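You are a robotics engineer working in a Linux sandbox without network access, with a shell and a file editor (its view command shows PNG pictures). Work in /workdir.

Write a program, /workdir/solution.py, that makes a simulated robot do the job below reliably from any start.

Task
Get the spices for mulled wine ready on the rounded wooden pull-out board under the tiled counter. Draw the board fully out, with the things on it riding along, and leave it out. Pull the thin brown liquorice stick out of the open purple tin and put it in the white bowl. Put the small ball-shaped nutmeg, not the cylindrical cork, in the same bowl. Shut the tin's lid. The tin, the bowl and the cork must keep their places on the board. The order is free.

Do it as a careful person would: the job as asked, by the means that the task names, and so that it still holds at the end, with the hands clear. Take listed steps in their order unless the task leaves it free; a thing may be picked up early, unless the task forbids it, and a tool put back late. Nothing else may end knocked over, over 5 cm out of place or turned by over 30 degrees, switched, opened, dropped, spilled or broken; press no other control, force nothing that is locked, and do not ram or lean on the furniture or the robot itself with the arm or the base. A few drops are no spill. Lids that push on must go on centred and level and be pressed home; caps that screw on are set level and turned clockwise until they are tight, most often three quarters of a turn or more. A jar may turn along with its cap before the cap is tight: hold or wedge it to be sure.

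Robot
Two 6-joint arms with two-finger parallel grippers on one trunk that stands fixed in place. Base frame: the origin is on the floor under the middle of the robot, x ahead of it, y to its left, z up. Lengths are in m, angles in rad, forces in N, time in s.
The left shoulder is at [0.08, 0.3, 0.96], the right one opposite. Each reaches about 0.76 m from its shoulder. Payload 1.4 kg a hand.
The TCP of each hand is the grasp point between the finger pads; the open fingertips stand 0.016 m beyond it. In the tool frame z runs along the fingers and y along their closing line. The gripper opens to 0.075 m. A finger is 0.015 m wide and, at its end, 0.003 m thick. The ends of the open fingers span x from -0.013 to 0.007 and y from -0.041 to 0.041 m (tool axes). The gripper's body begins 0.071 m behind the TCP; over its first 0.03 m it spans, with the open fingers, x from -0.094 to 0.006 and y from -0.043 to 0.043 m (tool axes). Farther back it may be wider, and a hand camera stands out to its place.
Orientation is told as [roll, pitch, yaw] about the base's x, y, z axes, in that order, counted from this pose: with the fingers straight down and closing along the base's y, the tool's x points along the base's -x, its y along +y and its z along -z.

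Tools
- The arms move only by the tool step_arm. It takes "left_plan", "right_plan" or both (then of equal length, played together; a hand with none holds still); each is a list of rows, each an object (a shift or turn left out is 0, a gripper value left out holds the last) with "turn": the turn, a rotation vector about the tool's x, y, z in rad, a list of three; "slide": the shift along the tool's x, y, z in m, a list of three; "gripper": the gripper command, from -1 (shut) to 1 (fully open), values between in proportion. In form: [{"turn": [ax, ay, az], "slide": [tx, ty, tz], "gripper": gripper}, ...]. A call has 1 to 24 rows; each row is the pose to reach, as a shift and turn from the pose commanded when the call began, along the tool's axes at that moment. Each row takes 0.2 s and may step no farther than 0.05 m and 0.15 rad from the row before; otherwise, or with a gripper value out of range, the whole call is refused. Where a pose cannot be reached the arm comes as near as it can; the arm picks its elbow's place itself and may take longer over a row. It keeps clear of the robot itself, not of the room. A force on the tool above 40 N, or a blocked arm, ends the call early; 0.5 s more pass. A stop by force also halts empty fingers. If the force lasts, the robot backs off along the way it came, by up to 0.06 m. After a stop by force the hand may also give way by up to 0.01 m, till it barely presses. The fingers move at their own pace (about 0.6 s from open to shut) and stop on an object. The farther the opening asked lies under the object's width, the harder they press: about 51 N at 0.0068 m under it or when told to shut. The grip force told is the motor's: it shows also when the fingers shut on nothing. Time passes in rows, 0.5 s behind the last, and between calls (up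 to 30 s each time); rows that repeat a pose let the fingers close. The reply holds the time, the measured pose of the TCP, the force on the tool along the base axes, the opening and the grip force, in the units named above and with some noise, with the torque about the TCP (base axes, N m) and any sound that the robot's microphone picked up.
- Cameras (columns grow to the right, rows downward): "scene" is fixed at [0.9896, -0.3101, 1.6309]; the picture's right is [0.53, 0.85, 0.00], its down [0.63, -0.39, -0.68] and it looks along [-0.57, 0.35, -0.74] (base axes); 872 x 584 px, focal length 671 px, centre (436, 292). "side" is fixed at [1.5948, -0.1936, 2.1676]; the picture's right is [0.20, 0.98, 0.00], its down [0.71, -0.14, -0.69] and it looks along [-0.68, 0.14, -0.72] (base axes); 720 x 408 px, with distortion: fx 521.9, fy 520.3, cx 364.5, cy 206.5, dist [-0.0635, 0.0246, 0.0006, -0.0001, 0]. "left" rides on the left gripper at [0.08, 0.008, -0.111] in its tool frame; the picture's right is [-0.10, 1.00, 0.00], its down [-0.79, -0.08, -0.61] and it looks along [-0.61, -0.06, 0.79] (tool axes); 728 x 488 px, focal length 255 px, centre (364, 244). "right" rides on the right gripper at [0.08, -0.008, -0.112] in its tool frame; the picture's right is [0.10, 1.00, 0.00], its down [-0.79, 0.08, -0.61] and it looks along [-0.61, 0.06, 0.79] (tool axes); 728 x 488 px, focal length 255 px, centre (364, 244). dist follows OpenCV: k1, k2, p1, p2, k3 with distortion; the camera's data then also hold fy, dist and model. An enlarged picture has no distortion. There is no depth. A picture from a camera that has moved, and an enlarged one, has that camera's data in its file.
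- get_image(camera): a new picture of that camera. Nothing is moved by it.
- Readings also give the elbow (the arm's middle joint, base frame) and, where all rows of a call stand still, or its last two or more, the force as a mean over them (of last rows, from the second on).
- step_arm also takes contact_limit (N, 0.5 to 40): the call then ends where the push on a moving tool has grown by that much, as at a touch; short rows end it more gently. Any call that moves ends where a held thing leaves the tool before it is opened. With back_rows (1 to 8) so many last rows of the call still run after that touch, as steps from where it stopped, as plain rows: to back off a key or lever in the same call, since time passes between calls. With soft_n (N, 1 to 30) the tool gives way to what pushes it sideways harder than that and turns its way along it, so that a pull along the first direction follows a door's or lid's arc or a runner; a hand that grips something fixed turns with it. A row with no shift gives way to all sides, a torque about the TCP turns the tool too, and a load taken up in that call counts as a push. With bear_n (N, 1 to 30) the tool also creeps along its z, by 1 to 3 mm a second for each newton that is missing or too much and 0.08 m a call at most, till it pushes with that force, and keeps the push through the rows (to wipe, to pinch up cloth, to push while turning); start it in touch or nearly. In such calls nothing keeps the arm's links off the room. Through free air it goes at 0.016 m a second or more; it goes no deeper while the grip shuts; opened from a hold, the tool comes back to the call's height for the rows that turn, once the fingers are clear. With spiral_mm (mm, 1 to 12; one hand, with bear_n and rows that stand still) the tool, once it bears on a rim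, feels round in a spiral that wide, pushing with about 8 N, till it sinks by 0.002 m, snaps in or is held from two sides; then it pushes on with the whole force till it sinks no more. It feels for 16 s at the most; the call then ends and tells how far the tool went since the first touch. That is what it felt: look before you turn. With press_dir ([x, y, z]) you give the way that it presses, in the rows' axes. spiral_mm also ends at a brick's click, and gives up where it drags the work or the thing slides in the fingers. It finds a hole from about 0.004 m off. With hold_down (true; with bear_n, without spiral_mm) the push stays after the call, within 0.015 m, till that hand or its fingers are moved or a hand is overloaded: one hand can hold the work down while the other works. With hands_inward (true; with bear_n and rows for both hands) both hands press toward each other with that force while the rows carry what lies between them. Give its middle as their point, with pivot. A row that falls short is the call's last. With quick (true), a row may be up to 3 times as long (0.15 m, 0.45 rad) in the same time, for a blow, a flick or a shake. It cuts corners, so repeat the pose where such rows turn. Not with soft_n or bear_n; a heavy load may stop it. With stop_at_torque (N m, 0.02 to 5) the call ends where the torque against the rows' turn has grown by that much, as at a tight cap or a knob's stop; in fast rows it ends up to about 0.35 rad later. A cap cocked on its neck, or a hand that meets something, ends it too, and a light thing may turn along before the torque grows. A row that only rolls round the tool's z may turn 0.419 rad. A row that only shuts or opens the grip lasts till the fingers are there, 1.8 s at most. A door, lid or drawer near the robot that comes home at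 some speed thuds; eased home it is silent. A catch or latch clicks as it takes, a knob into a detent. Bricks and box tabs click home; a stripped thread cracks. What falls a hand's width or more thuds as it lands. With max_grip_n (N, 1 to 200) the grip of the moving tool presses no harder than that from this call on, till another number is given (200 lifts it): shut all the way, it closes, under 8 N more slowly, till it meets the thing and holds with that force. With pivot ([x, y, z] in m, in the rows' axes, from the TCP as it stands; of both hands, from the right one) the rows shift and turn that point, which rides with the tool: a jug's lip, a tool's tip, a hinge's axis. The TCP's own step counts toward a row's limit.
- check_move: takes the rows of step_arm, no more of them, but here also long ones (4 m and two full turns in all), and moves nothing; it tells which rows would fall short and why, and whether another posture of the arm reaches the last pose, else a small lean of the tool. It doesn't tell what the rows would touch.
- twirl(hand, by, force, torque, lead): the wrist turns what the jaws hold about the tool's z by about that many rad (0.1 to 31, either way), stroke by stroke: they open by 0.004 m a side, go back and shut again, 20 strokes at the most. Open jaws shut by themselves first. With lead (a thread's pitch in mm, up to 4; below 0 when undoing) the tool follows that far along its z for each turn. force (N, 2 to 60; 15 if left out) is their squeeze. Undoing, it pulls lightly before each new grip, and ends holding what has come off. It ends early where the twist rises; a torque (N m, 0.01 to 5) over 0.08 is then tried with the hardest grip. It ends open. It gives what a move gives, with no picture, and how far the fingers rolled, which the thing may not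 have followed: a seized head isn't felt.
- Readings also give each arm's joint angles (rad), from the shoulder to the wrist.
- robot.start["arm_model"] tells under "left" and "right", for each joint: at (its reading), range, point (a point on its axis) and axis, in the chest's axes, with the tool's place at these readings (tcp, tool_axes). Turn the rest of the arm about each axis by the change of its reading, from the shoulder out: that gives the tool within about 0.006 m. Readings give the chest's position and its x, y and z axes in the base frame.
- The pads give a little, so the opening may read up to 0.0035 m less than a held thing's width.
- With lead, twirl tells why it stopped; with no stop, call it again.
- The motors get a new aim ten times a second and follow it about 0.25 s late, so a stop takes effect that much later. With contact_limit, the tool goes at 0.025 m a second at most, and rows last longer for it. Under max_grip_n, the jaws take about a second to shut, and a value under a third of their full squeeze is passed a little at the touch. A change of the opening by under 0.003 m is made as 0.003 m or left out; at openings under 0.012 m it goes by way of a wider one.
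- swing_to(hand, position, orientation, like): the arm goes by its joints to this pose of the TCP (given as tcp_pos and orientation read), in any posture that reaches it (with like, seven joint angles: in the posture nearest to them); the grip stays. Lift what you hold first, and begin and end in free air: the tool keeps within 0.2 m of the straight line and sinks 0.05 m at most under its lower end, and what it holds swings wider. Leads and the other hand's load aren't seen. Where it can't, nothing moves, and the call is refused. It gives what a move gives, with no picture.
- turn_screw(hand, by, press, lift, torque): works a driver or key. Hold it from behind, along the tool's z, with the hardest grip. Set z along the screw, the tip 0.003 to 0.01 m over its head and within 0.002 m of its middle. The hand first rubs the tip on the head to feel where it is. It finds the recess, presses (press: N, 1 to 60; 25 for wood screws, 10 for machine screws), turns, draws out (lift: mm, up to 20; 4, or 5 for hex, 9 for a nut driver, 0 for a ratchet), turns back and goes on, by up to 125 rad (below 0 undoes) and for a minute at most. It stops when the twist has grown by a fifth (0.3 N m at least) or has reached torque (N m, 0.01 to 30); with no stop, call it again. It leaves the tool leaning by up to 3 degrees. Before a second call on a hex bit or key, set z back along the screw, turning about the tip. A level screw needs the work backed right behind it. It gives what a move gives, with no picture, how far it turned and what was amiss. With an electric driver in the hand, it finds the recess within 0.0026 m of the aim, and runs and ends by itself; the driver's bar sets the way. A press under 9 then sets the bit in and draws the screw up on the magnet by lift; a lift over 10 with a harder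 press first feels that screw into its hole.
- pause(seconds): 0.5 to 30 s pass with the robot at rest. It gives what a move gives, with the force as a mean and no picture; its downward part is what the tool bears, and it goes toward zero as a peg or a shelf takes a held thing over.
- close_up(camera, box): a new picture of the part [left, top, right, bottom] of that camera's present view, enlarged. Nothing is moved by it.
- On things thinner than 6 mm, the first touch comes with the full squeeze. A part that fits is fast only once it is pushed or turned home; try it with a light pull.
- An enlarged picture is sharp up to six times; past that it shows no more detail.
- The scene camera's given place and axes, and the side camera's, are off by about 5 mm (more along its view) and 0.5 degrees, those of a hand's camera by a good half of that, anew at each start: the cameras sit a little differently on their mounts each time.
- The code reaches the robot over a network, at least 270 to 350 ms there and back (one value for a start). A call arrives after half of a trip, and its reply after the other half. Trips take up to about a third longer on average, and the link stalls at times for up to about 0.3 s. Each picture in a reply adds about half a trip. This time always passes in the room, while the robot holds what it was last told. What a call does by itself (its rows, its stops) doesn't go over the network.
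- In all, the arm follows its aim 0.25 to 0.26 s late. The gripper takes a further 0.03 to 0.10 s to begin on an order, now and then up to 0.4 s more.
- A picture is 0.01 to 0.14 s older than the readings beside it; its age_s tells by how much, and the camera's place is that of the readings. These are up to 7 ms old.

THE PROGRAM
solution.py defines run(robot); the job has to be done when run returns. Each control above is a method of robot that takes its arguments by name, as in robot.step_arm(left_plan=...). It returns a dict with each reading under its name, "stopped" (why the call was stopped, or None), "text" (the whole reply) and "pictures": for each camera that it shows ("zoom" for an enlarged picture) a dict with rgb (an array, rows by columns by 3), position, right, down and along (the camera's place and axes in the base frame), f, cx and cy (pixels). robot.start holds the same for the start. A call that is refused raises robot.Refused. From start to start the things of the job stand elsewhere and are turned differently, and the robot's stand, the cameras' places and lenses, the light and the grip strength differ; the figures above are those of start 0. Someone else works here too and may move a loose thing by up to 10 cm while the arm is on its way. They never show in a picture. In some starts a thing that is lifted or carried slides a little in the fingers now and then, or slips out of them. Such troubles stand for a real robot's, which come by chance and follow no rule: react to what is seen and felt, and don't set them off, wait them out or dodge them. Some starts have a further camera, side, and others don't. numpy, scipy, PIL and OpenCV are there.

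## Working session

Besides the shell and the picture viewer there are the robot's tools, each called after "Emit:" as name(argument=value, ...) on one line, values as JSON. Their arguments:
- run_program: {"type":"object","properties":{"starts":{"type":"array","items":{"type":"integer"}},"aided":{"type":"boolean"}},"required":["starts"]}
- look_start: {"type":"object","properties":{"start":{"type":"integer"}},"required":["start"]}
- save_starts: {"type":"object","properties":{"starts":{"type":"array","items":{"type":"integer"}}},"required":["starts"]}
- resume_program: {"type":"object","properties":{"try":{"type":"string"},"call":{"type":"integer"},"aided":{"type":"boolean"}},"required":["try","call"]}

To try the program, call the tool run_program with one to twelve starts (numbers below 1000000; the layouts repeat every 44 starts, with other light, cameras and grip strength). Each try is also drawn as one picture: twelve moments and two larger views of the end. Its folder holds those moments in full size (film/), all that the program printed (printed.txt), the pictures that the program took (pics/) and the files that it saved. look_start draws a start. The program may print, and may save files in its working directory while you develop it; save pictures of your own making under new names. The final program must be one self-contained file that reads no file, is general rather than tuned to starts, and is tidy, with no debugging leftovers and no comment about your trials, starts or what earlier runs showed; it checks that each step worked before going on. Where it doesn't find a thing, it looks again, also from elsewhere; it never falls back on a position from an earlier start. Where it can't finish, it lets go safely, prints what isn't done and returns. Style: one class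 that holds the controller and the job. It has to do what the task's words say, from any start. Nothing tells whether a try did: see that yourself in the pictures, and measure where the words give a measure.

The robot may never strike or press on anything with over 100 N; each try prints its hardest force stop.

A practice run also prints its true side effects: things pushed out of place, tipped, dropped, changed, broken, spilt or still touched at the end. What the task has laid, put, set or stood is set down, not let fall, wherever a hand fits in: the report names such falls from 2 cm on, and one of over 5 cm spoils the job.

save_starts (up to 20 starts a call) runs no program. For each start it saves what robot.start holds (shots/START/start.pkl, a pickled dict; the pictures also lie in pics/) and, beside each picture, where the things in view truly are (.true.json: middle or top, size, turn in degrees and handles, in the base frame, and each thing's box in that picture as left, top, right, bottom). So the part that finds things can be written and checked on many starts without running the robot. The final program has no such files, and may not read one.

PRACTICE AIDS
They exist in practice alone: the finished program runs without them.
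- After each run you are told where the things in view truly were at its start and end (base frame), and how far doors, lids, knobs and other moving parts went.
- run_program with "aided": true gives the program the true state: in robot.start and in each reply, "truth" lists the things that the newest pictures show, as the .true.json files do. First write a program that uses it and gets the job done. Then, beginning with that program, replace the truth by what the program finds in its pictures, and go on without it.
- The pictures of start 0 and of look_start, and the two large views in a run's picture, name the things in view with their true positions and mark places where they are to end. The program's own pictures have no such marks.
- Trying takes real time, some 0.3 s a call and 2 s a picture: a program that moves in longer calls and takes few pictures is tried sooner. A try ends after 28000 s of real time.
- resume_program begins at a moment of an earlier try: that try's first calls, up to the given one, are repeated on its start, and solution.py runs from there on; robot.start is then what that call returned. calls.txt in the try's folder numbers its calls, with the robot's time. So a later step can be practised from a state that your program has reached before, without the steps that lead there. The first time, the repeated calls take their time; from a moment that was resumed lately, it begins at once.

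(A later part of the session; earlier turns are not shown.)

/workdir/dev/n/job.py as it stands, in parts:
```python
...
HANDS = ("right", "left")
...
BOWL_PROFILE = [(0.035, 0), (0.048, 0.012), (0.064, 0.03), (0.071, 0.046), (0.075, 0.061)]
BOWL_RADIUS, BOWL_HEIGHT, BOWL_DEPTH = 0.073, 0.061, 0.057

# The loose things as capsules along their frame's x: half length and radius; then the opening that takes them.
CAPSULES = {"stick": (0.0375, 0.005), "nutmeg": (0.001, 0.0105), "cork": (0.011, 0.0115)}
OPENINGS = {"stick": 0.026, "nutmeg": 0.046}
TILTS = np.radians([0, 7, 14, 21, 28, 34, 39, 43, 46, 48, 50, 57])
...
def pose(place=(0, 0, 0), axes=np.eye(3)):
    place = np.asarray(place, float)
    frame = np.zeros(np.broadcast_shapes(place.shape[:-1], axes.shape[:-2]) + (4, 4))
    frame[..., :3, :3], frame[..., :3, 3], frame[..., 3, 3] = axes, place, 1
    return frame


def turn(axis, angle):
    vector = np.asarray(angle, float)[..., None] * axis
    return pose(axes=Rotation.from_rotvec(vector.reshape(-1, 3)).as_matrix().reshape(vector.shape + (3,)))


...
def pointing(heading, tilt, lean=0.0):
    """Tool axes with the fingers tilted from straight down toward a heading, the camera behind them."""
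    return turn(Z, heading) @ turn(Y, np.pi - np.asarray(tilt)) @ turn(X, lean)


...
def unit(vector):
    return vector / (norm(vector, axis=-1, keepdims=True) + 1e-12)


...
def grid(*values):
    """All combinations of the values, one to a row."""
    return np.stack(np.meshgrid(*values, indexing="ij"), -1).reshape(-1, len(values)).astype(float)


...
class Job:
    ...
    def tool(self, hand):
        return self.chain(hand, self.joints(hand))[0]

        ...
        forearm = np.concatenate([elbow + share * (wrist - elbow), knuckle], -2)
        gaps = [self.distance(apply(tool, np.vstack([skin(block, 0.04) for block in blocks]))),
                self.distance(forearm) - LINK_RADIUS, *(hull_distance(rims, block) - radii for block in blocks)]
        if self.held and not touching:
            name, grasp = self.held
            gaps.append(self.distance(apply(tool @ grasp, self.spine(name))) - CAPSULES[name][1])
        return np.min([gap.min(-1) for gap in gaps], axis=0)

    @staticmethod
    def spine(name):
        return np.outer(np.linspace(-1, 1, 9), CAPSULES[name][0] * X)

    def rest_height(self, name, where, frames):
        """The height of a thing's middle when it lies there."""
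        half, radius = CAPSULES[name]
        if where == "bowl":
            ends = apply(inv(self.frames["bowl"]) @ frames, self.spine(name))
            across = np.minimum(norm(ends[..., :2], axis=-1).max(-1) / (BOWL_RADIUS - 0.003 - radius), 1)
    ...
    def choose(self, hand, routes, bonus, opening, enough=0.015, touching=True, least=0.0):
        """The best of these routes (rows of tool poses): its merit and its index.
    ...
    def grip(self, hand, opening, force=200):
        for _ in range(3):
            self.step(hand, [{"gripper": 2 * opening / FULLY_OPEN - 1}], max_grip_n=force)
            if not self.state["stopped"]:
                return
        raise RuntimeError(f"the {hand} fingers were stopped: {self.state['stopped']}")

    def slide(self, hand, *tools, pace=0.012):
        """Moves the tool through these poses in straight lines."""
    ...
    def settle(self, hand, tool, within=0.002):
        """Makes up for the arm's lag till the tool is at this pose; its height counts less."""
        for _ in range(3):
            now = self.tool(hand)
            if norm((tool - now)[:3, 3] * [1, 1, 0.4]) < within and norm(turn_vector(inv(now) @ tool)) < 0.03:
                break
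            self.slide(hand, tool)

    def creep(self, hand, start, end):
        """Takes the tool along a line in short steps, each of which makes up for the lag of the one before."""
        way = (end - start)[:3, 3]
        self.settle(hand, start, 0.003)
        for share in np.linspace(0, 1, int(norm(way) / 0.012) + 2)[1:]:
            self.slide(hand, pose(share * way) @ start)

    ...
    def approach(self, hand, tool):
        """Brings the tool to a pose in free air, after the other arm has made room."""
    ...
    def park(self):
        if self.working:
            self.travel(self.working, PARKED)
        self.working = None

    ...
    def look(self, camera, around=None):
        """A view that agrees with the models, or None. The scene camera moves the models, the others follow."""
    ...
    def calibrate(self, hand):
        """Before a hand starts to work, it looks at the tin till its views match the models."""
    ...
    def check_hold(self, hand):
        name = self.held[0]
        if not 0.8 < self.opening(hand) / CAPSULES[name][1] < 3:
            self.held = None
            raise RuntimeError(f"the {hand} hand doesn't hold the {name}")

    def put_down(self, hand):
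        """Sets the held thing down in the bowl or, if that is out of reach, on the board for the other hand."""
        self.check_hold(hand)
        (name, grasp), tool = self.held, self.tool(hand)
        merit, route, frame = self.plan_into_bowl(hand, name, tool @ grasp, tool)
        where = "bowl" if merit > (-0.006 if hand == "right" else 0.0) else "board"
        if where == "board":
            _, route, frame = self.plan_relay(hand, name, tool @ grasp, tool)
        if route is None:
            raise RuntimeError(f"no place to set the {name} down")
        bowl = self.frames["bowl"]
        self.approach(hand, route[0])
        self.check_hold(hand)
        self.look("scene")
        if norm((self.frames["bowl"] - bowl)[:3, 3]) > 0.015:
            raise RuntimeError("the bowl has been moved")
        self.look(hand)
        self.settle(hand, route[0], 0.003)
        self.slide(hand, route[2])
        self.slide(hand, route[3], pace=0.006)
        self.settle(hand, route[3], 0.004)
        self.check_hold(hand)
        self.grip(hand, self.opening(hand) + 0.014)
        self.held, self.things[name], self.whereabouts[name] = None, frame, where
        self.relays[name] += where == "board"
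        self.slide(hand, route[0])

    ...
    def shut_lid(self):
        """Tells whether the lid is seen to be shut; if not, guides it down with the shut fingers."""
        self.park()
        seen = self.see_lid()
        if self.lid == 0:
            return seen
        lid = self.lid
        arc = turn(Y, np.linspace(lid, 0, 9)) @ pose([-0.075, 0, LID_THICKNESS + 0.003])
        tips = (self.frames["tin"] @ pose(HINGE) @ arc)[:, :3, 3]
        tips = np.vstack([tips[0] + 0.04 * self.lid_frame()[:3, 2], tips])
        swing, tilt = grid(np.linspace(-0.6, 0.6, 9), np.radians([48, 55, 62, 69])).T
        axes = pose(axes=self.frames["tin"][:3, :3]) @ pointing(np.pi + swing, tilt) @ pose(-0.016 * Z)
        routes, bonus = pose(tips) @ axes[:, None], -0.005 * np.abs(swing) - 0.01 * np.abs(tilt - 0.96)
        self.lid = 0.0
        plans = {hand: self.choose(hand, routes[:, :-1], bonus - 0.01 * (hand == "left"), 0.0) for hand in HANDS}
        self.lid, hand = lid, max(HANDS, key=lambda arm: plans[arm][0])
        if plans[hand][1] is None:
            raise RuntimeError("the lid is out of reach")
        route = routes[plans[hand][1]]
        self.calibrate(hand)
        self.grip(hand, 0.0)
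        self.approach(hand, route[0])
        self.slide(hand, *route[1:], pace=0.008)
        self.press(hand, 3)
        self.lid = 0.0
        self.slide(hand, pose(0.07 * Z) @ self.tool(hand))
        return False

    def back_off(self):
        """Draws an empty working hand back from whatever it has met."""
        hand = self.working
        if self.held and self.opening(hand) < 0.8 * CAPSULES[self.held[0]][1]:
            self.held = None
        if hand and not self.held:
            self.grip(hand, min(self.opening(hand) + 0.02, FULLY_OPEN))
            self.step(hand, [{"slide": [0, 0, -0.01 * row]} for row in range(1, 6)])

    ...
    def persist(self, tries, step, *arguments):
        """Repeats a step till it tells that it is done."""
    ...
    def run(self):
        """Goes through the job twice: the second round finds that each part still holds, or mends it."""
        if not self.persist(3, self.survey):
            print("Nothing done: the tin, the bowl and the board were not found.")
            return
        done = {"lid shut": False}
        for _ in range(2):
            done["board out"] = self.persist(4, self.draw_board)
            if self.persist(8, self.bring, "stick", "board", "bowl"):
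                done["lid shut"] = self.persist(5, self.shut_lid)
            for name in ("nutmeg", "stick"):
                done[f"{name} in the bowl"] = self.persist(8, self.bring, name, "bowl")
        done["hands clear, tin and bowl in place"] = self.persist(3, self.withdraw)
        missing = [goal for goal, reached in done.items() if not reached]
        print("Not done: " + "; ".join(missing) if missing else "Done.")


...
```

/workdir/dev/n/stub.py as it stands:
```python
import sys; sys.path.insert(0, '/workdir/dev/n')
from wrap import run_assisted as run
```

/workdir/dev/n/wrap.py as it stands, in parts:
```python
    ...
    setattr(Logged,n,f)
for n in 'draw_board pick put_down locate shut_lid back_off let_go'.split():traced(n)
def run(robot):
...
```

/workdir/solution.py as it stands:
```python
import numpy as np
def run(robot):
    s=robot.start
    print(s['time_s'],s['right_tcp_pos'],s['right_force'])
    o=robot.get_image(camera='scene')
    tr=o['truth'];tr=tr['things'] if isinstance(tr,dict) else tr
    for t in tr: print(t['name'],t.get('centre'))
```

Emit:
resume_program(try="034_start62", call=15, aided=true)

```text
start 62: the program ran to its end; ended at 25 s after 1 calls; force stops 0; side effects: none; picture: runs/036_start62/film.png
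truly, at the start (base frame, m): pull-out board middle [0.905, 0.038, 0.786], slid to 0.05 (shut 0.0, open 0.2); liquorice root middle [0.712, 0.005, 0.809], turned -45.0 degrees; soup bowl middle [0.771, -0.221, 0.83], turned 158.0 degrees; nutmeg middle [0.642, -0.038, 0.809], turned -29.0 degrees; sweet tin lid middle [0.661, -0.046, 0.918], turned to 110.0 degrees (shut 0.0, open 110.0); spark button middle [0.297, 0.7, 0.916], slid to -0.0 (shut 0.0, open 0.004); sweet tin middle [0.716, 0.008, 0.832], turned 135.0 degrees; fridge door middle [0.339, 0.474, 0.481], turned to 0.0 degrees (shut 0.0, open 100.0)
truly, at the end (base frame, m): pull-out board middle [0.905, 0.038, 0.786], slid to 0.05 (shut 0.0, open 0.2); liquorice root middle [0.712, 0.005, 0.809], turned -45.0 degrees; soup bowl middle [0.771, -0.221, 0.83], turned 158.0 degrees; nutmeg middle [0.642, -0.038, 0.809], turned -29.0 degrees; sweet tin lid middle [0.661, -0.046, 0.918], turned to 110.0 degrees (shut 0.0, open 110.0); spark button middle [0.297, 0.7, 0.916], slid to -0.0 (shut 0.0, open 0.004); sweet tin middle [0.716, 0.008, 0.832], turned 135.0 degrees; small burner knob middle [0.365, 0.768, 0.917], turned to 0.0 degrees (shut 0.0, open 160.0); cork middle [0.907, -0.154, 0.821], turned -45.0 degrees; big burner knob middle [0.414, 0.817, 0.917], turned to 0.0 degrees (shut 0.0, open 160.0)
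truly, parts that move: pull-out board slides from 0 (shut) to 200 (open) mm: 50 at the start, 50 to 50 on the way, 50 at the end; sweet tin lid turns from 0 (shut) to 110 (open) degrees: 110 at the start, 110 to 110 on the way, 110 at the end; spark button slides from 0 (shut) to 4 (open) mm: -0 at the start, -0 to -0 on the way, -0 at the end; fridge door turns from 0 (shut) to 100 (open) degrees: 0 at the start, 0 to 0 on the way, 0 at the end; small burner knob turns from 0 (shut) to 160 (open) degrees: 0 at the start, 0 to 0 on the way, 0 at the end; big burner knob turns from 0 (shut) to 160 (open) degrees: 0 at the start, 0 to 0 on the way, 0 at the end
24.5 [0.5709, -0.2524, 0.8931] [0.2, 1.2, 3.1]
pull-out board [0.905, 0.038, 0.786]
liquorice root [0.712, 0.005, 0.809]
soup bowl [0.771, -0.221, 0.83]
nutmeg [0.642, -0.038, 0.809]
sweet tin lid [0.661, -0.046, 0.918]
spark button [0.297, 0.7, 0.916]
sweet tin [0.716, 0.008, 0.832]
small burner knob [0.365, 0.768, 0.917]
cork [0.907, -0.154, 0.821]
big burner knob [0.414, 0.817, 0.917]
```

Emit:
resume_program(try="034_start62", call=16, aided=true)

```text
start 62: the program ran to its end; ended at 27 s after 1 calls; force stops 0; side effects: none; picture: runs/037_start62/film.png
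truly, at the start (base frame, m): pull-out board middle [0.905, 0.038, 0.786], slid to 0.05 (shut 0.0, open 0.2); liquorice root middle [0.712, 0.005, 0.809], turned -45.0 degrees; soup bowl middle [0.771, -0.221, 0.83], turned 158.0 degrees; nutmeg middle [0.642, -0.038, 0.809], turned -29.0 degrees; sweet tin lid middle [0.661, -0.046, 0.918], turned to 110.0 degrees (shut 0.0, open 110.0); spark button middle [0.297, 0.7, 0.916], slid to -0.0 (shut 0.0, open 0.004); sweet tin middle [0.716, 0.008, 0.832], turned 135.0 degrees; fridge door middle [0.339, 0.474, 0.481], turned to 0.0 degrees (shut 0.0, open 100.0)
truly, at the end (base frame, m): pull-out board middle [0.905, 0.038, 0.786], slid to 0.05 (shut 0.0, open 0.2); liquorice root middle [0.712, 0.005, 0.809], turned -45.0 degrees; soup bowl middle [0.771, -0.221, 0.83], turned 158.0 degrees; nutmeg middle [0.642, -0.038, 0.809], turned -29.0 degrees; sweet tin lid middle [0.661, -0.046, 0.918], turned to 110.0 degrees (shut 0.0, open 110.0); spark button middle [0.297, 0.7, 0.916], slid to -0.0 (shut 0.0, open 0.004); sweet tin middle [0.716, 0.008, 0.832], turned 135.0 degrees; cork middle [0.907, -0.154, 0.821], turned -45.0 degrees; small burner knob middle [0.365, 0.768, 0.917], turned to 0.0 degrees (shut 0.0, open 160.0); big burner knob middle [0.414, 0.817, 0.917], turned to 0.0 degrees (shut 0.0, open 160.0)
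truly, parts that move: pull-out board slides from 0 (shut) to 200 (open) mm: 50 at the start, 50 to 50 on the way, 50 at the end; sweet tin lid turns from 0 (shut) to 110 (open) degrees: 110 at the start, 110 to 110 on the way, 110 at the end; spark button slides from 0 (shut) to 4 (open) mm: -0 at the start, -0 to -0 on the way, -0 at the end; fridge door turns from 0 (shut) to 100 (open) degrees: 0 at the start, 0 to 0 on the way, 0 at the end; small burner knob turns from 0 (shut) to 160 (open) degrees: 0 at the start, 0 to 0 on the way, 0 at the end; big burner knob turns from 0 (shut) to 160 (open) degrees: 0 at the start, 0 to 0 on the way, 0 at the end
26.5 [0.5987, -0.2804, 0.7903] [-3.8, 1.4, 6.2]
pull-out board [0.905, 0.038, 0.786]
liquorice root [0.712, 0.005, 0.809]
soup bowl [0.771, -0.221, 0.83]
nutmeg [0.642, -0.038, 0.809]
sweet tin lid [0.661, -0.046, 0.918]
spark button [0.297, 0.7, 0.916]
sweet tin [0.716, 0.008, 0.832]
cork [0.907, -0.154, 0.821]
small burner knob [0.365, 0.768, 0.917]
big burner knob [0.414, 0.817, 0.917]
```

Emit:
resume_program(try="034_start62", call=19, aided=true)

```text
start 62: the program ran to its end; ended at 30 s after 1 calls; force stops 0; side effects: none; picture: runs/038_start62/film.png
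truly, at the start (base frame, m): pull-out board middle [0.905, 0.038, 0.786], slid to 0.05 (shut 0.0, open 0.2); liquorice root middle [0.712, 0.005, 0.809], turned -45.0 degrees; soup bowl middle [0.771, -0.221, 0.83], turned 158.0 degrees; nutmeg middle [0.642, -0.038, 0.809], turned -29.0 degrees; sweet tin lid middle [0.661, -0.046, 0.918], turned to 110.0 degrees (shut 0.0, open 110.0); spark button middle [0.297, 0.7, 0.916], slid to -0.0 (shut 0.0, open 0.004); sweet tin middle [0.716, 0.008, 0.832], turned 135.0 degrees; fridge door middle [0.339, 0.474, 0.481], turned to 0.0 degrees (shut 0.0, open 100.0)
truly, at the end (base frame, m): pull-out board middle [0.905, 0.038, 0.786], slid to 0.05 (shut 0.0, open 0.2); liquorice root middle [0.712, 0.005, 0.809], turned -45.0 degrees; soup bowl middle [0.782, -0.151, 0.83], turned 158.0 degrees; nutmeg middle [0.642, -0.038, 0.809], turned -29.0 degrees; sweet tin lid middle [0.661, -0.046, 0.918], turned to 110.0 degrees (shut 0.0, open 110.0); spark button middle [0.297, 0.7, 0.916], slid to -0.0 (shut 0.0, open 0.004); sweet tin middle [0.716, 0.008, 0.832], turned 135.0 degrees; cork middle [0.907, -0.154, 0.821], turned -45.0 degrees; small burner knob middle [0.365, 0.768, 0.917], turned to 0.0 degrees (shut 0.0, open 160.0); big burner knob middle [0.414, 0.817, 0.917], turned to 0.0 degrees (shut 0.0, open 160.0)
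truly, parts that move: pull-out board slides from 0 (shut) to 200 (open) mm: 50 at the start, 50 to 50 on the way, 50 at the end; sweet tin lid turns from 0 (shut) to 110 (open) degrees: 110 at the start, 110 to 110 on the way, 110 at the end; spark button slides from 0 (shut) to 4 (open) mm: -0 at the start, -0 to -0 on the way, -0 at the end; fridge door turns from 0 (shut) to 100 (open) degrees: 0 at the start, 0 to 0 on the way, 0 at the end; small burner knob turns from 0 (shut) to 160 (open) degrees: 0 at the start, 0 to 0 on the way, 0 at the end; big burner knob turns from 0 (shut) to 160 (open) degrees: 0 at the start, 0 to 0 on the way, 0 at the end
29.8 [0.619, -0.2643, 0.7932] [-2.9, 1.1, 3.7]
pull-out board [0.905, 0.038, 0.786]
liquorice root [0.712, 0.005, 0.809]
soup bowl [0.782, -0.151, 0.83]
nutmeg [0.642, -0.038, 0.809]
sweet tin lid [0.661, -0.046, 0.918]
spark button [0.297, 0.7, 0.916]
sweet tin [0.716, 0.008, 0.832]
cork [0.907, -0.154, 0.821]
small burner knob [0.365, 0.768, 0.917]
big burner knob [0.414, 0.817, 0.917]
```

Emit:
resume_program(try="034_start62", call=22, aided=true)

```text
start 62: the program ran to its end; ended at 34 s after 1 calls; force stops 0; side effects: none; picture: runs/039_start62/film.png
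truly, at the start (base frame, m): pull-out board middle [0.905, 0.038, 0.786], slid to 0.05 (shut 0.0, open 0.2); liquorice root middle [0.712, 0.005, 0.809], turned -45.0 degrees; soup bowl middle [0.771, -0.221, 0.83], turned 158.0 degrees; nutmeg middle [0.642, -0.038, 0.809], turned -29.0 degrees; sweet tin lid middle [0.661, -0.046, 0.918], turned to 110.0 degrees (shut 0.0, open 110.0); spark button middle [0.297, 0.7, 0.916], slid to -0.0 (shut 0.0, open 0.004); sweet tin middle [0.716, 0.008, 0.832], turned 135.0 degrees; fridge door middle [0.339, 0.474, 0.481], turned to 0.0 degrees (shut 0.0, open 100.0)
truly, at the end (base frame, m): pull-out board middle [0.905, 0.038, 0.786], slid to 0.05 (shut 0.0, open 0.2); liquorice root middle [0.712, 0.005, 0.809], turned -45.0 degrees; soup bowl middle [0.782, -0.151, 0.83], turned 158.0 degrees; nutmeg middle [0.642, -0.038, 0.809], turned -29.0 degrees; sweet tin lid middle [0.661, -0.046, 0.918], turned to 110.0 degrees (shut 0.0, open 110.0); sweet tin middle [0.716, 0.008, 0.832], turned 135.0 degrees; spark button middle [0.297, 0.7, 0.916], slid to -0.0 (shut 0.0, open 0.004); cork middle [0.907, -0.154, 0.821], turned -45.0 degrees; small burner knob middle [0.365, 0.768, 0.917], turned to 0.0 degrees (shut 0.0, open 160.0); big burner knob middle [0.414, 0.817, 0.917], turned to 0.0 degrees (shut 0.0, open 160.0)
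truly, parts that move: pull-out board slides from 0 (shut) to 200 (open) mm: 50 at the start, 50 to 50 on the way, 50 at the end; sweet tin lid turns from 0 (shut) to 110 (open) degrees: 110 at the start, 110 to 110 on the way, 110 at the end; spark button slides from 0 (shut) to 4 (open) mm: -0 at the start, -0 to -0 on the way, -0 at the end; fridge door turns from 0 (shut) to 100 (open) degrees: 0 at the start, 0 to 0 on the way, 0 at the end; small burner knob turns from 0 (shut) to 160 (open) degrees: 0 at the start, 0 to 0 on the way, 0 at the end; big burner knob turns from 0 (shut) to 160 (open) degrees: 0 at the start, 0 to 0 on the way, 0 at the end
33.1 [0.6421, -0.2387, 0.7926] [-0.5, 0.5, 1.0]
pull-out board [0.905, 0.038, 0.786]
liquorice root [0.712, 0.005, 0.809]
soup bowl [0.782, -0.151, 0.83]
nutmeg [0.642, -0.038, 0.809]
sweet tin lid [0.661, -0.046, 0.918]
sweet tin [0.716, 0.008, 0.832]
spark button [0.297, 0.7, 0.916]
cork [0.907, -0.154, 0.821]
small burner knob [0.365, 0.768, 0.917]
big burner knob [0.414, 0.817, 0.917]
```

Emit:
resume_program(try="034_start62", call=24, aided=true)

```text
start 62: the program ran to its end; ended at 36 s after 1 calls; force stops 0; side effects: pull board is still touched; picture: runs/040_start62/film.png
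truly, at the start (base frame, m): pull-out board middle [0.905, 0.038, 0.786], slid to 0.05 (shut 0.0, open 0.2); liquorice root middle [0.712, 0.005, 0.809], turned -45.0 degrees; soup bowl middle [0.771, -0.221, 0.83], turned 158.0 degrees; nutmeg middle [0.642, -0.038, 0.809], turned -29.0 degrees; sweet tin lid middle [0.661, -0.046, 0.918], turned to 110.0 degrees (shut 0.0, open 110.0); spark button middle [0.297, 0.7, 0.916], slid to -0.0 (shut 0.0, open 0.004); sweet tin middle [0.716, 0.008, 0.832], turned 135.0 degrees; fridge door middle [0.339, 0.474, 0.481], turned to 0.0 degrees (shut 0.0, open 100.0)
truly, at the end (base frame, m): pull-out board middle [0.905, 0.038, 0.786], slid to 0.05 (shut 0.0, open 0.2); liquorice root middle [0.712, 0.005, 0.809], turned -45.0 degrees; soup bowl middle [0.782, -0.151, 0.83], turned 158.0 degrees; nutmeg middle [0.642, -0.038, 0.809], turned -29.0 degrees; sweet tin lid middle [0.661, -0.046, 0.918], turned to 110.0 degrees (shut 0.0, open 110.0); sweet tin middle [0.716, 0.008, 0.832], turned 135.0 degrees; cork middle [0.907, -0.154, 0.821], turned -45.0 degrees; spark button middle [0.297, 0.7, 0.916], slid to -0.0 (shut 0.0, open 0.004); small burner knob middle [0.365, 0.768, 0.917], turned to 0.0 degrees (shut 0.0, open 160.0); big burner knob middle [0.414, 0.817, 0.917], turned to 0.0 degrees (shut 0.0, open 160.0)
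truly, parts that move: pull-out board slides from 0 (shut) to 200 (open) mm: 50 at the start, 50 to 50 on the way, 50 at the end; sweet tin lid turns from 0 (shut) to 110 (open) degrees: 110 at the start, 110 to 110 on the way, 110 at the end; spark button slides from 0 (shut) to 4 (open) mm: -0 at the start, -0 to -0 on the way, -0 at the end; fridge door turns from 0 (shut) to 100 (open) degrees: 0 at the start, 0 to 0 on the way, 0 at the end; small burner knob turns from 0 (shut) to 160 (open) degrees: 0 at the start, 0 to 0 on the way, 0 at the end; big burner knob turns from 0 (shut) to 160 (open) degrees: 0 at the start, 0 to 0 on the way, 0 at the end
35.6 [0.6506, -0.2321, 0.7896] [-3.4, 0.2, 0.9]
pull-out board [0.905, 0.038, 0.786]
liquorice root [0.712, 0.005, 0.809]
soup bowl [0.782, -0.151, 0.83]
nutmeg [0.642, -0.038, 0.809]
sweet tin lid [0.661, -0.046, 0.918]
sweet tin [0.716, 0.008, 0.832]
cork [0.907, -0.154, 0.821]
spark button [0.297, 0.7, 0.916]
small burner knob [0.365, 0.768, 0.917]
big burner knob [0.414, 0.817, 0.917]
```

Emit:
resume_program(try="034_start62", call=50, aided=true)

```text
start 62: the program ran to its end; ended at 72 s after 1 calls; force stops 0; side effects: bowl was pushed out of place; picture: runs/041_start62/film.png
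truly, at the start (base frame, m): pull-out board middle [0.905, 0.038, 0.786], slid to 0.05 (shut 0.0, open 0.2); liquorice root middle [0.712, 0.005, 0.809], turned -45.0 degrees; soup bowl middle [0.771, -0.221, 0.83], turned 158.0 degrees; nutmeg middle [0.642, -0.038, 0.809], turned -29.0 degrees; sweet tin lid middle [0.661, -0.046, 0.918], turned to 110.0 degrees (shut 0.0, open 110.0); spark button middle [0.297, 0.7, 0.916], slid to -0.0 (shut 0.0, open 0.004); sweet tin middle [0.716, 0.008, 0.832], turned 135.0 degrees; fridge door middle [0.339, 0.474, 0.481], turned to 0.0 degrees (shut 0.0, open 100.0)
truly, at the end (base frame, m): pull-out board middle [0.799, -0.068, 0.786], slid to 0.2 (shut 0.0, open 0.2); liquorice root middle [0.606, -0.101, 0.809], turned -45.0 degrees; soup bowl middle [0.675, -0.257, 0.83], turned 158.0 degrees; nutmeg middle [0.536, -0.144, 0.809], turned -29.0 degrees; sweet tin lid middle [0.555, -0.153, 0.918], turned to 110.0 degrees (shut 0.0, open 110.0); spark button middle [0.297, 0.7, 0.916], slid to -0.0 (shut 0.0, open 0.004); small burner knob middle [0.365, 0.768, 0.917], turned to 0.0 degrees (shut 0.0, open 160.0); big burner knob middle [0.414, 0.817, 0.917], turned to 0.0 degrees (shut 0.0, open 160.0)
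truly, parts that move: pull-out board slides from 0 (shut) to 200 (open) mm: 50 at the start, 50 to 200 on the way, 200 at the end; sweet tin lid turns from 0 (shut) to 110 (open) degrees: 110 at the start, 110 to 110 on the way, 110 at the end; spark button slides from 0 (shut) to 4 (open) mm: -0 at the start, -0 to -0 on the way, -0 at the end; fridge door turns from 0 (shut) to 100 (open) degrees: 0 at the start, 0 to 0 on the way, 0 at the end; small burner knob turns from 0 (shut) to 160 (open) degrees: 0 at the start, 0 to 0 on the way, 0 at the end; big burner knob turns from 0 (shut) to 160 (open) degrees: 0 at the start, 0 to 0 on the way, 0 at the end
71.6 [0.282, -0.4341, 0.9823] [3.4, -2.1, 0.3]
pull-out board [0.799, -0.068, 0.786]
liquorice root [0.606, -0.101, 0.809]
soup bowl [0.675, -0.257, 0.83]
nutmeg [0.536, -0.144, 0.809]
sweet tin lid [0.555, -0.153, 0.918]
spark button [0.297, 0.7, 0.916]
small burner knob [0.365, 0.768, 0.917]
big burner knob [0.414, 0.817, 0.917]
```

```bash
cd /workdir/dev/n; export OMP_NUM_THREADS=1 OPENBLAS_NUM_THREADS=1; cat mv.py; python3 mv.py '034_start62'; tail -45 /workdir/runs/034_start62/log.txt; cat /workdir/runs/034_start62/printed.txt
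```

```text
# true displacements of things between the logged views
import pickle,glob,sys
import numpy as np
for pat in sys.argv[1:]:
 for r in sorted(glob.glob('/workdir/runs/'+pat)):
  last={};o=[]
  for f in sorted(glob.glob(r+'/v*.pkl')):
    d=pickle.load(open(f,'rb'));T=d['T']
    for n in ('sweet tin','soup bowl','cork','nutmeg','liquorice root'):
        if n in d['fresh'] and 'pull-out board' in T:
            b=T['pull-out board'].get('now',.05);c=np.array(T[n]['centre'][:2])+(b-.05)*np.array([1,1])/2**.5
            if n in last and .004<np.linalg.norm(c-last[n])<.11 and abs(T[n]['centre'][2]-last[n+'z'])<.003 and not(n[0] in 'nl' and T[n]['centre'][2]>.812): o.append('%s %s t%.0f %s'%(f[-7:-4],n[-6:],d['state']['time_s'],((c-last[n])*1e3).round()))
            last[n]=c;last[n+'z']=T[n]['centre'][2]
  print(r[14:],*o,sep=' | ')
034_start62 | 007 p bowl t64 [10. 70.]
147 244.7   look#26 side 103/122 True dtin [0. 0.] off [-2.9  0.4]
147 244.7     rec stick board nears:0.60 tin:0.01 bow:0.00 boa:0.60 err [-1.  4.  0.] dyaw 3 
147 244.7  > pick stick
147 244.7   plan right stick board 13 tilt 21
147 244.7   bowlplan right 2
147 244.7   plan left stick board 13 tilt 22
147 244.7   bowlplan left -inf
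151 252.6   look#27 right 215/251 OK d [-0.5 -1.5  1.2] [-0.2 -0.  -0.4] err [ 1.4  0.3  0.1  0.8  2.  -1.8] [ 3.4 -5.7  1.4]
152 254.4   grip right 0.026 -> 0.0258 F [ 0.  -0.2  0.6]
152 254.4   plan right stick board 13 tilt 21
154 258.4   look#28 right 132/141 OK d [-2.2  0.9 -1. ] [ 0.1  0.3 -0.2] err [ 1.6  0.6 -0.1  1.   1.9 -1.3] [ 2.8 -7.1  2. ]
154 258.4     rec stick board nears:0.60 tin:0.00 bow:0.00 boa:0.60 err [-4. -1.  0.] dyaw 2 
160 269.0   press 2 d [ 2.7  0.6 -3. ] tips 799.2 F [1.8 3.1 4.8]
161 270.8   grip right 0.000 -> 0.0090 F [-4.1 -1.4  2.9]
161 270.8   grasp miss [-2.2  1.1  2.2] [-0.3 -0.3  0.1]
163 274.2  > put_down right
163 274.2   bowlplan right 3
167 284.8   travel right gap 31 (ends 43 31) miss [4.4 1.6 3.8]
170 287.2   look#29 scene 61/61 True dtin [0.6 0.4] off [-3.3  0.8]
171 287.2   look#30 right 228/241 OK d [ 1.5 -0.3  0.4] [-0.1 -0.3  0.3] err [ 1.7  0.6 -0.1  0.7  1.9 -1.5] [ 2.9 -8.2  2.4]
175 295.1   grip right 0.023 -> 0.0231 F [-0.3 -0.7 -0.6]
176 296.9  > locate stick
177 296.9   look#31 right 226/234 OK d [ 0.7 -1.1 -0.3] [-0.  -0.1 -0.1] err [ 1.6  0.7 -0.1  0.5  1.9 -1.5] [ 3.  -8.5  2.4]
177 296.9     rec stick bowl nears:0.22 err [-3. -2.  5.] dyaw -0 
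177 296.9  > draw_board
180 304.3   look#32 scene 79/79 True dtin [0.  0.2] off [-3.3  1. ]
180 304.3  > locate stick
181 304.3   look#33 scene 79/79 True dtin [ 0. -0.] off [-3.3  1. ]
181 304.3     rec stick bowl nears:0.39 tin:0.00 bow:0.39 boa:0.14 err [ 6. -5.  5.] dyaw 3 
181 304.3  > shut_lid
182 304.3   lid#34 0 -0.0
182 304.3  > locate nutmeg
183 304.3   look#35 scene 79/79 True dtin [0.6 0.7] off [-3.3  0.9]
183 304.3     rec nutmeg NO nearn:0.12  
184 304.3   look#36 side 156/192 True dtin [0. 0.] off [-3.3  0.9]
184 304.3     rec nutmeg bowl nearn:0.15 err [-2.  2.  7.] 
184 304.3  > locate stick
185 304.3   look#37 scene 79/79 True dtin [-0.  0.] off [-3.3  1. ]
185 304.3     rec stick bowl nears:0.40 tin:0.00 bow:0.43 boa:0.13 err [ 6. -4.  5.] dyaw 4 
186 304.3  look#38 scene 79/79 True dtin [-0.  0.] off [-3.3  1. ]
187 304.3  look#39 scene 79/79 True dtin [ 0. -0.] off [-3.3  1. ]
188 304.3  look#40 scene 79/79 True dtin [ 0.1 -0.1] off [-3.3  0.9]
188 304.3  > let_go
188 304.3  PRINT Not done: hands clear, tin and bowl in place
188 304.3  cpu 40
Not done: hands clear, tin and bowl in place
```

```bash
cd /workdir/dev/n; export OMP_NUM_THREADS=1 OPENBLAS_NUM_THREADS=1; python3 mv.py '0[1-3]*' | awk 'NF>1' | cut -c1-260; ls /workdir/runs | wc -l; du -sh /workdir/runs; df -h /workdir | tail -1
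```

```text
014_start3 | 013 et tin t107 [-14.   8.] | 013 e root t107 [-11.   5.] | 014 et tin t117 [-23.  31.] | 014 e root t117 [-21.  30.]
014_start4 | 011 et tin t87 [-29.  24.] | 011 e root t87 [-26.  22.] | 012 e root t92 [12. 37.] | 014 et tin t98 [14. 40.]
014_start6 | 011 et tin t91 [-47.  25.] | 011 e root t91 [-43.  22.] | 012 e root t96 [17. 63.] | 013 et tin t104 [18. 66.] | 042 et tin t239 [-3. -3.] | 042 e root t239 [-4. -3.]
014_start8 | 012 et tin t86 [-23.  11.] | 012 e root t86 [-21.  10.]
016_start12 | 011 et tin t110 [4. 1.]
021_start16 | 013 p bowl t122 [-10.   2.]
021_start20 | 013 et tin t122 [ 2. -4.]
021_start23 | 014 et tin t115 [-8. 31.] | 015 et tin t131 [ 32. -22.] | 030 p bowl t238 [-14.  -0.]
021_start25 | 024 e root t220 [-55. -63.]
025_start16 | 017 et tin t187 [-20. -20.] | 017 nutmeg t187 [-8. -6.]
025_start23 | 013 et tin t122 [-11.  10.]
025_start24 | 028 e root t291 [37. 74.]
025_start26 | 011 et tin t122 [ 4. -1.]
025_start27 | 013 et tin t124 [-8.  8.]
025_start28 | 013 et tin t129 [6. 2.]
025_start31 | 013 et tin t135 [-5.  5.]
029_start16 | 012 et tin t124 [4. 1.] | 022 et tin t233 [5. 4.]
029_start53 | 020 et tin t233 [3. 3.]
029_start57 | 022 et tin t219 [4. 3.]
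029_start60 | 024 et tin t239 [5. 3.]
029_start66 | 011 et tin t137 [5. 3.]
029_start72 | 028 e root t266 [54. 61.]
030_start44 | 018 nutmeg t241 [ -5. -77.] | 029 e root t346 [-1. -4.] | 037 e root t457 [57. 53.]
030_start47 | 012 e root t129 [-16.  13.] | 016 et tin t174 [-17.  14.]
030_start48 | 020 nutmeg t221 [-7.  3.]
030_start52 | 013 e root t134 [-11.   9.] | 016 et tin t176 [-3.  4.]
030_start55 | 013 nutmeg t181 [-4. -4.]
030_start56 | 011 e root t120 [ 0. 14.] | 031 p bowl t344 [ 10. -11.] | 031 nutmeg t344 [ 10. -11.] | 036 p bowl t405 [-3. 10.] | 036 nutmeg t405 [-4.  9.]
030_start61 | 019 nutmeg t224 [-10. -18.]
034_start115 | 022 p bowl t232 [ 1. -5.]
034_start55 | 021 p bowl t226 [ 4. -5.]
034_start61 | 028 e root t279 [76. 34.]
034_start62 | 007 p bowl t64 [10. 70.]
034_start75 | 012 et tin t120 [-6.  6.]
122
5.5G	/workdir/runs
/dev/vda        252G  7.4G   74G  10% /
```

```bash
cd /workdir/dev/n; cat ed.py; cat > p9.py <<'E'
s=open('job.py').read()
def sub(a,b):
    global s
    assert s.count(a)==1,(s.count(a),a)
    s=s.replace(a,b)
sub('''    @staticmethod
    def from_above(tools, lift):''','''    def choose_hand(self, routes, bonus, opening):
        """The hand that does best on one of these routes, and that route's index, or None."""
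        plans = {hand: self.choose(hand, routes, bonus - 0.01 * (hand == "left"), opening) for hand in HANDS}
        hand = max(HANDS, key=lambda arm: plans[arm][0])
        return hand, plans[hand][1]

    @staticmethod
    def from_above(tools, lift):''')
sub('''        plans = {hand: self.choose(hand, routes[:, :-1], bonus - 0.01 * (hand == "left"), 0.0) for hand in HANDS}
        self.lid, hand = lid, max(HANDS, key=lambda arm: plans[arm][0])
        if plans[hand][1] is None:
            raise RuntimeError("the lid is out of reach")
        route = routes[plans[hand][1]]
        self.calibrate(hand)
        self.grip(hand, 0.0)
        self.approach(hand, route[0])
        self.slide(hand, *route[1:], pace=0.008)
''','''        hand, k = self.choose_hand(routes[:, :-1], bonus, 0.0)
        self.lid = lid
        if k is None:
            raise RuntimeError("the lid is out of reach")
        self.calibrate(hand)
        self.grip(hand, 0.0)
        self.approach(hand, routes[k, 0])
        self.slide(hand, *routes[k, 1:], pace=0.008)
''')
sub('''    def put_down(self, hand):''','''    def arrive(self, hand, tool):
        """Brings the tool to a pose over the board, and makes sure that the bowl still stands where it stood."""
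        bowl = self.frames["bowl"]
        self.approach(hand, tool)
        self.look("scene")
        if norm((self.frames["bowl"] - bowl)[:3, 3]) > 0.015:
            raise RuntimeError("the bowl has been moved")
        self.look(hand)
        self.settle(hand, tool, 0.003)

    def put_down(self, hand):''')
sub('''        bowl = self.frames["bowl"]
        self.approach(hand, route[0])
        self.check_hold(hand)
        self.look("scene")
        if norm((self.frames["bowl"] - bowl)[:3, 3]) > 0.015:
            raise RuntimeError("the bowl has been moved")
        self.look(hand)
        self.settle(hand, route[0], 0.003)
        self.slide(hand, route[2])
''','''        self.arrive(hand, route[0])
        self.check_hold(hand)
        self.slide(hand, route[2])
''')
sub('''    def back_off(self):''','''    def keep_bowl(self):
        """Tells whether the bowl is seen in its place on the board; if not, pinches its rim and slides it back."""
        self.park()
        self.look("scene")
        way = (self.frames["board"] @ self.places["bowl"] - self.frames["bowl"])[:3, 3]
        if norm(way) < 0.035:
            return True
        angle, side, tilt = np.radians(grid(range(0, 360, 15), (-90, 90), range(0, 51, 10))).T
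        rim = pose(self.frames["bowl"][:3, 3]) @ turn(Z, angle) @ pose(BOWL_PINCH) @ turn(Y, BOWL_FLARE)
        above, tools = rim @ pose(0.05 * Z) @ pointing(side, tilt), rim @ pointing(side, tilt)
        routes = np.stack([above, tools, pose(way) @ tools, pose(way) @ above], 1)
        hand, k = self.choose_hand(routes, 0.005 * np.abs(tools[:, :3, 1] @ unit(way)) - 0.005 * tilt, OPENINGS["bowl"])
        if k is None:
            raise RuntimeError("the bowl's rim is out of reach")
        self.calibrate(hand)
        self.grip(hand, OPENINGS["bowl"])
        self.arrive(hand, routes[k, 0])
        self.creep(hand, routes[k, 0], routes[k, 1])
        self.grip(hand, 0.0, 25)
        self.creep(hand, self.tool(hand), pose(way) @ self.tool(hand))
        self.grip(hand, OPENINGS["bowl"])
        self.frames["bowl"] = pose(way) @ self.frames["bowl"]
        self.things.update({name: pose(way) @ frame for name, frame in self.things.items()
                            if self.whereabouts[name] == "bowl"})
        self.slide(hand, routes[k, 3])
        return False

    def back_off(self):''')
sub('''BOWL_RADIUS, BOWL_HEIGHT, BOWL_DEPTH = 0.073, 0.061, 0.057
''','''BOWL_RADIUS, BOWL_HEIGHT, BOWL_DEPTH = 0.073, 0.061, 0.057
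BOWL_PINCH, BOWL_FLARE = np.array([0.071, 0, 0.053]), 0.3
''')
sub('''OPENINGS = {"stick": 0.026, "nutmeg": 0.046}''','''OPENINGS = {"stick": 0.026, "nutmeg": 0.046, "bowl": 0.032}''')
sub('''            done["board out"] = self.persist(4, self.draw_board)
''','''            done["board out"] = self.persist(4, self.draw_board)
            self.persist(3, self.keep_bowl)
''')
open('job.py','w').write(s)
E
python3 p9.py; sed -i "s/for n in 'draw_board pick/for n in 'keep_bowl draw_board pick/" wrap.py; cp stub.py /workdir/solution.py; awk 'length>120' job.py; python3 -c "import job"
```

```text
import re
def sub(s,a,b,n=1):
    assert s.count(a)>=1,a
    return s.replace(a,b)
def meth(s,name,new):
    """replace a method (or remove it) by name"""
    a=re.search(r'(    @staticmethod\n)?    def %s\('%name,s).start()
    m=re.compile(r'\n\n(    (def |@|# )|\ndef )').search(s,s.index('def '+name+'(',a))
    return s[:a]+new.strip('\n')+s[m.start():] if new else s[:a]+s[m.start()+2:]
```

Emit:
run_program(starts=[62], aided=true)

```text
start 62: the program ran to its end; ended at 341 s after 202 calls; force stops 0; side effects: none; picture: runs/042_start62/film.png
truly, at the start (base frame, m): pull-out board middle [0.905, 0.038, 0.786], slid to 0.05 (shut 0.0, open 0.2); liquorice root middle [0.712, 0.005, 0.809], turned -45.0 degrees; soup bowl middle [0.771, -0.221, 0.83], turned 158.0 degrees; nutmeg middle [0.642, -0.038, 0.809], turned -29.0 degrees; sweet tin lid middle [0.661, -0.046, 0.918], turned to 110.0 degrees (shut 0.0, open 110.0); spark button middle [0.297, 0.7, 0.916], slid to -0.0 (shut 0.0, open 0.004); sweet tin middle [0.716, 0.008, 0.832], turned 135.0 degrees; fridge door middle [0.339, 0.474, 0.481], turned to 0.0 degrees (shut 0.0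, open 100.0)
truly, at the end (base frame, m): pull-out board middle [0.799, -0.068, 0.786], slid to 0.1999 (shut 0.0, open 0.2); liquorice root middle [0.669, -0.333, 0.816], turned -11.0 degrees; soup bowl middle [0.665, -0.327, 0.83], turned 158.0 degrees; nutmeg middle [0.681, -0.316, 0.813], turned -78.0 degrees; sweet tin lid middle [0.61, -0.097, 0.868], turned to -0.0 degrees (shut 0.0, open 110.0); spark button middle [0.297, 0.7, 0.916], slid to -0.0 (shut 0.0, open 0.004); small burner knob middle [0.365, 0.768, 0.917], turned to 0.0 degrees (shut 0.0, open 160.0); big burner knob middle [0.414, 0.817, 0.917], turned to 0.0 degrees (shut 0.0, open 160.0)
truly, parts that move: pull-out board slides from 0 (shut) to 200 (open) mm: 50 at the start, 50 to 200 on the way, 199.9 at the end; sweet tin lid turns from 0 (shut) to 110 (open) degrees: 110 at the start, -0 to 110 on the way, -0 at the end; spark button slides from 0 (shut) to 4 (open) mm: -0 at the start, -0 to -0 on the way, -0 at the end; fridge door turns from 0 (shut) to 100 (open) degrees: 0 at the start, 0 to 0 on the way, 0 at the end; small burner knob turns from 0 (shut) to 160 (open) degrees: 0 at the start, 0 to 0 on the way, 0 at the end; big burner knob turns from 0 (shut) to 160 (open) degrees: 0 at the start, 0 to 0 on the way, 0 at the end
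the right hand doesn't hold the stick
Done.
```

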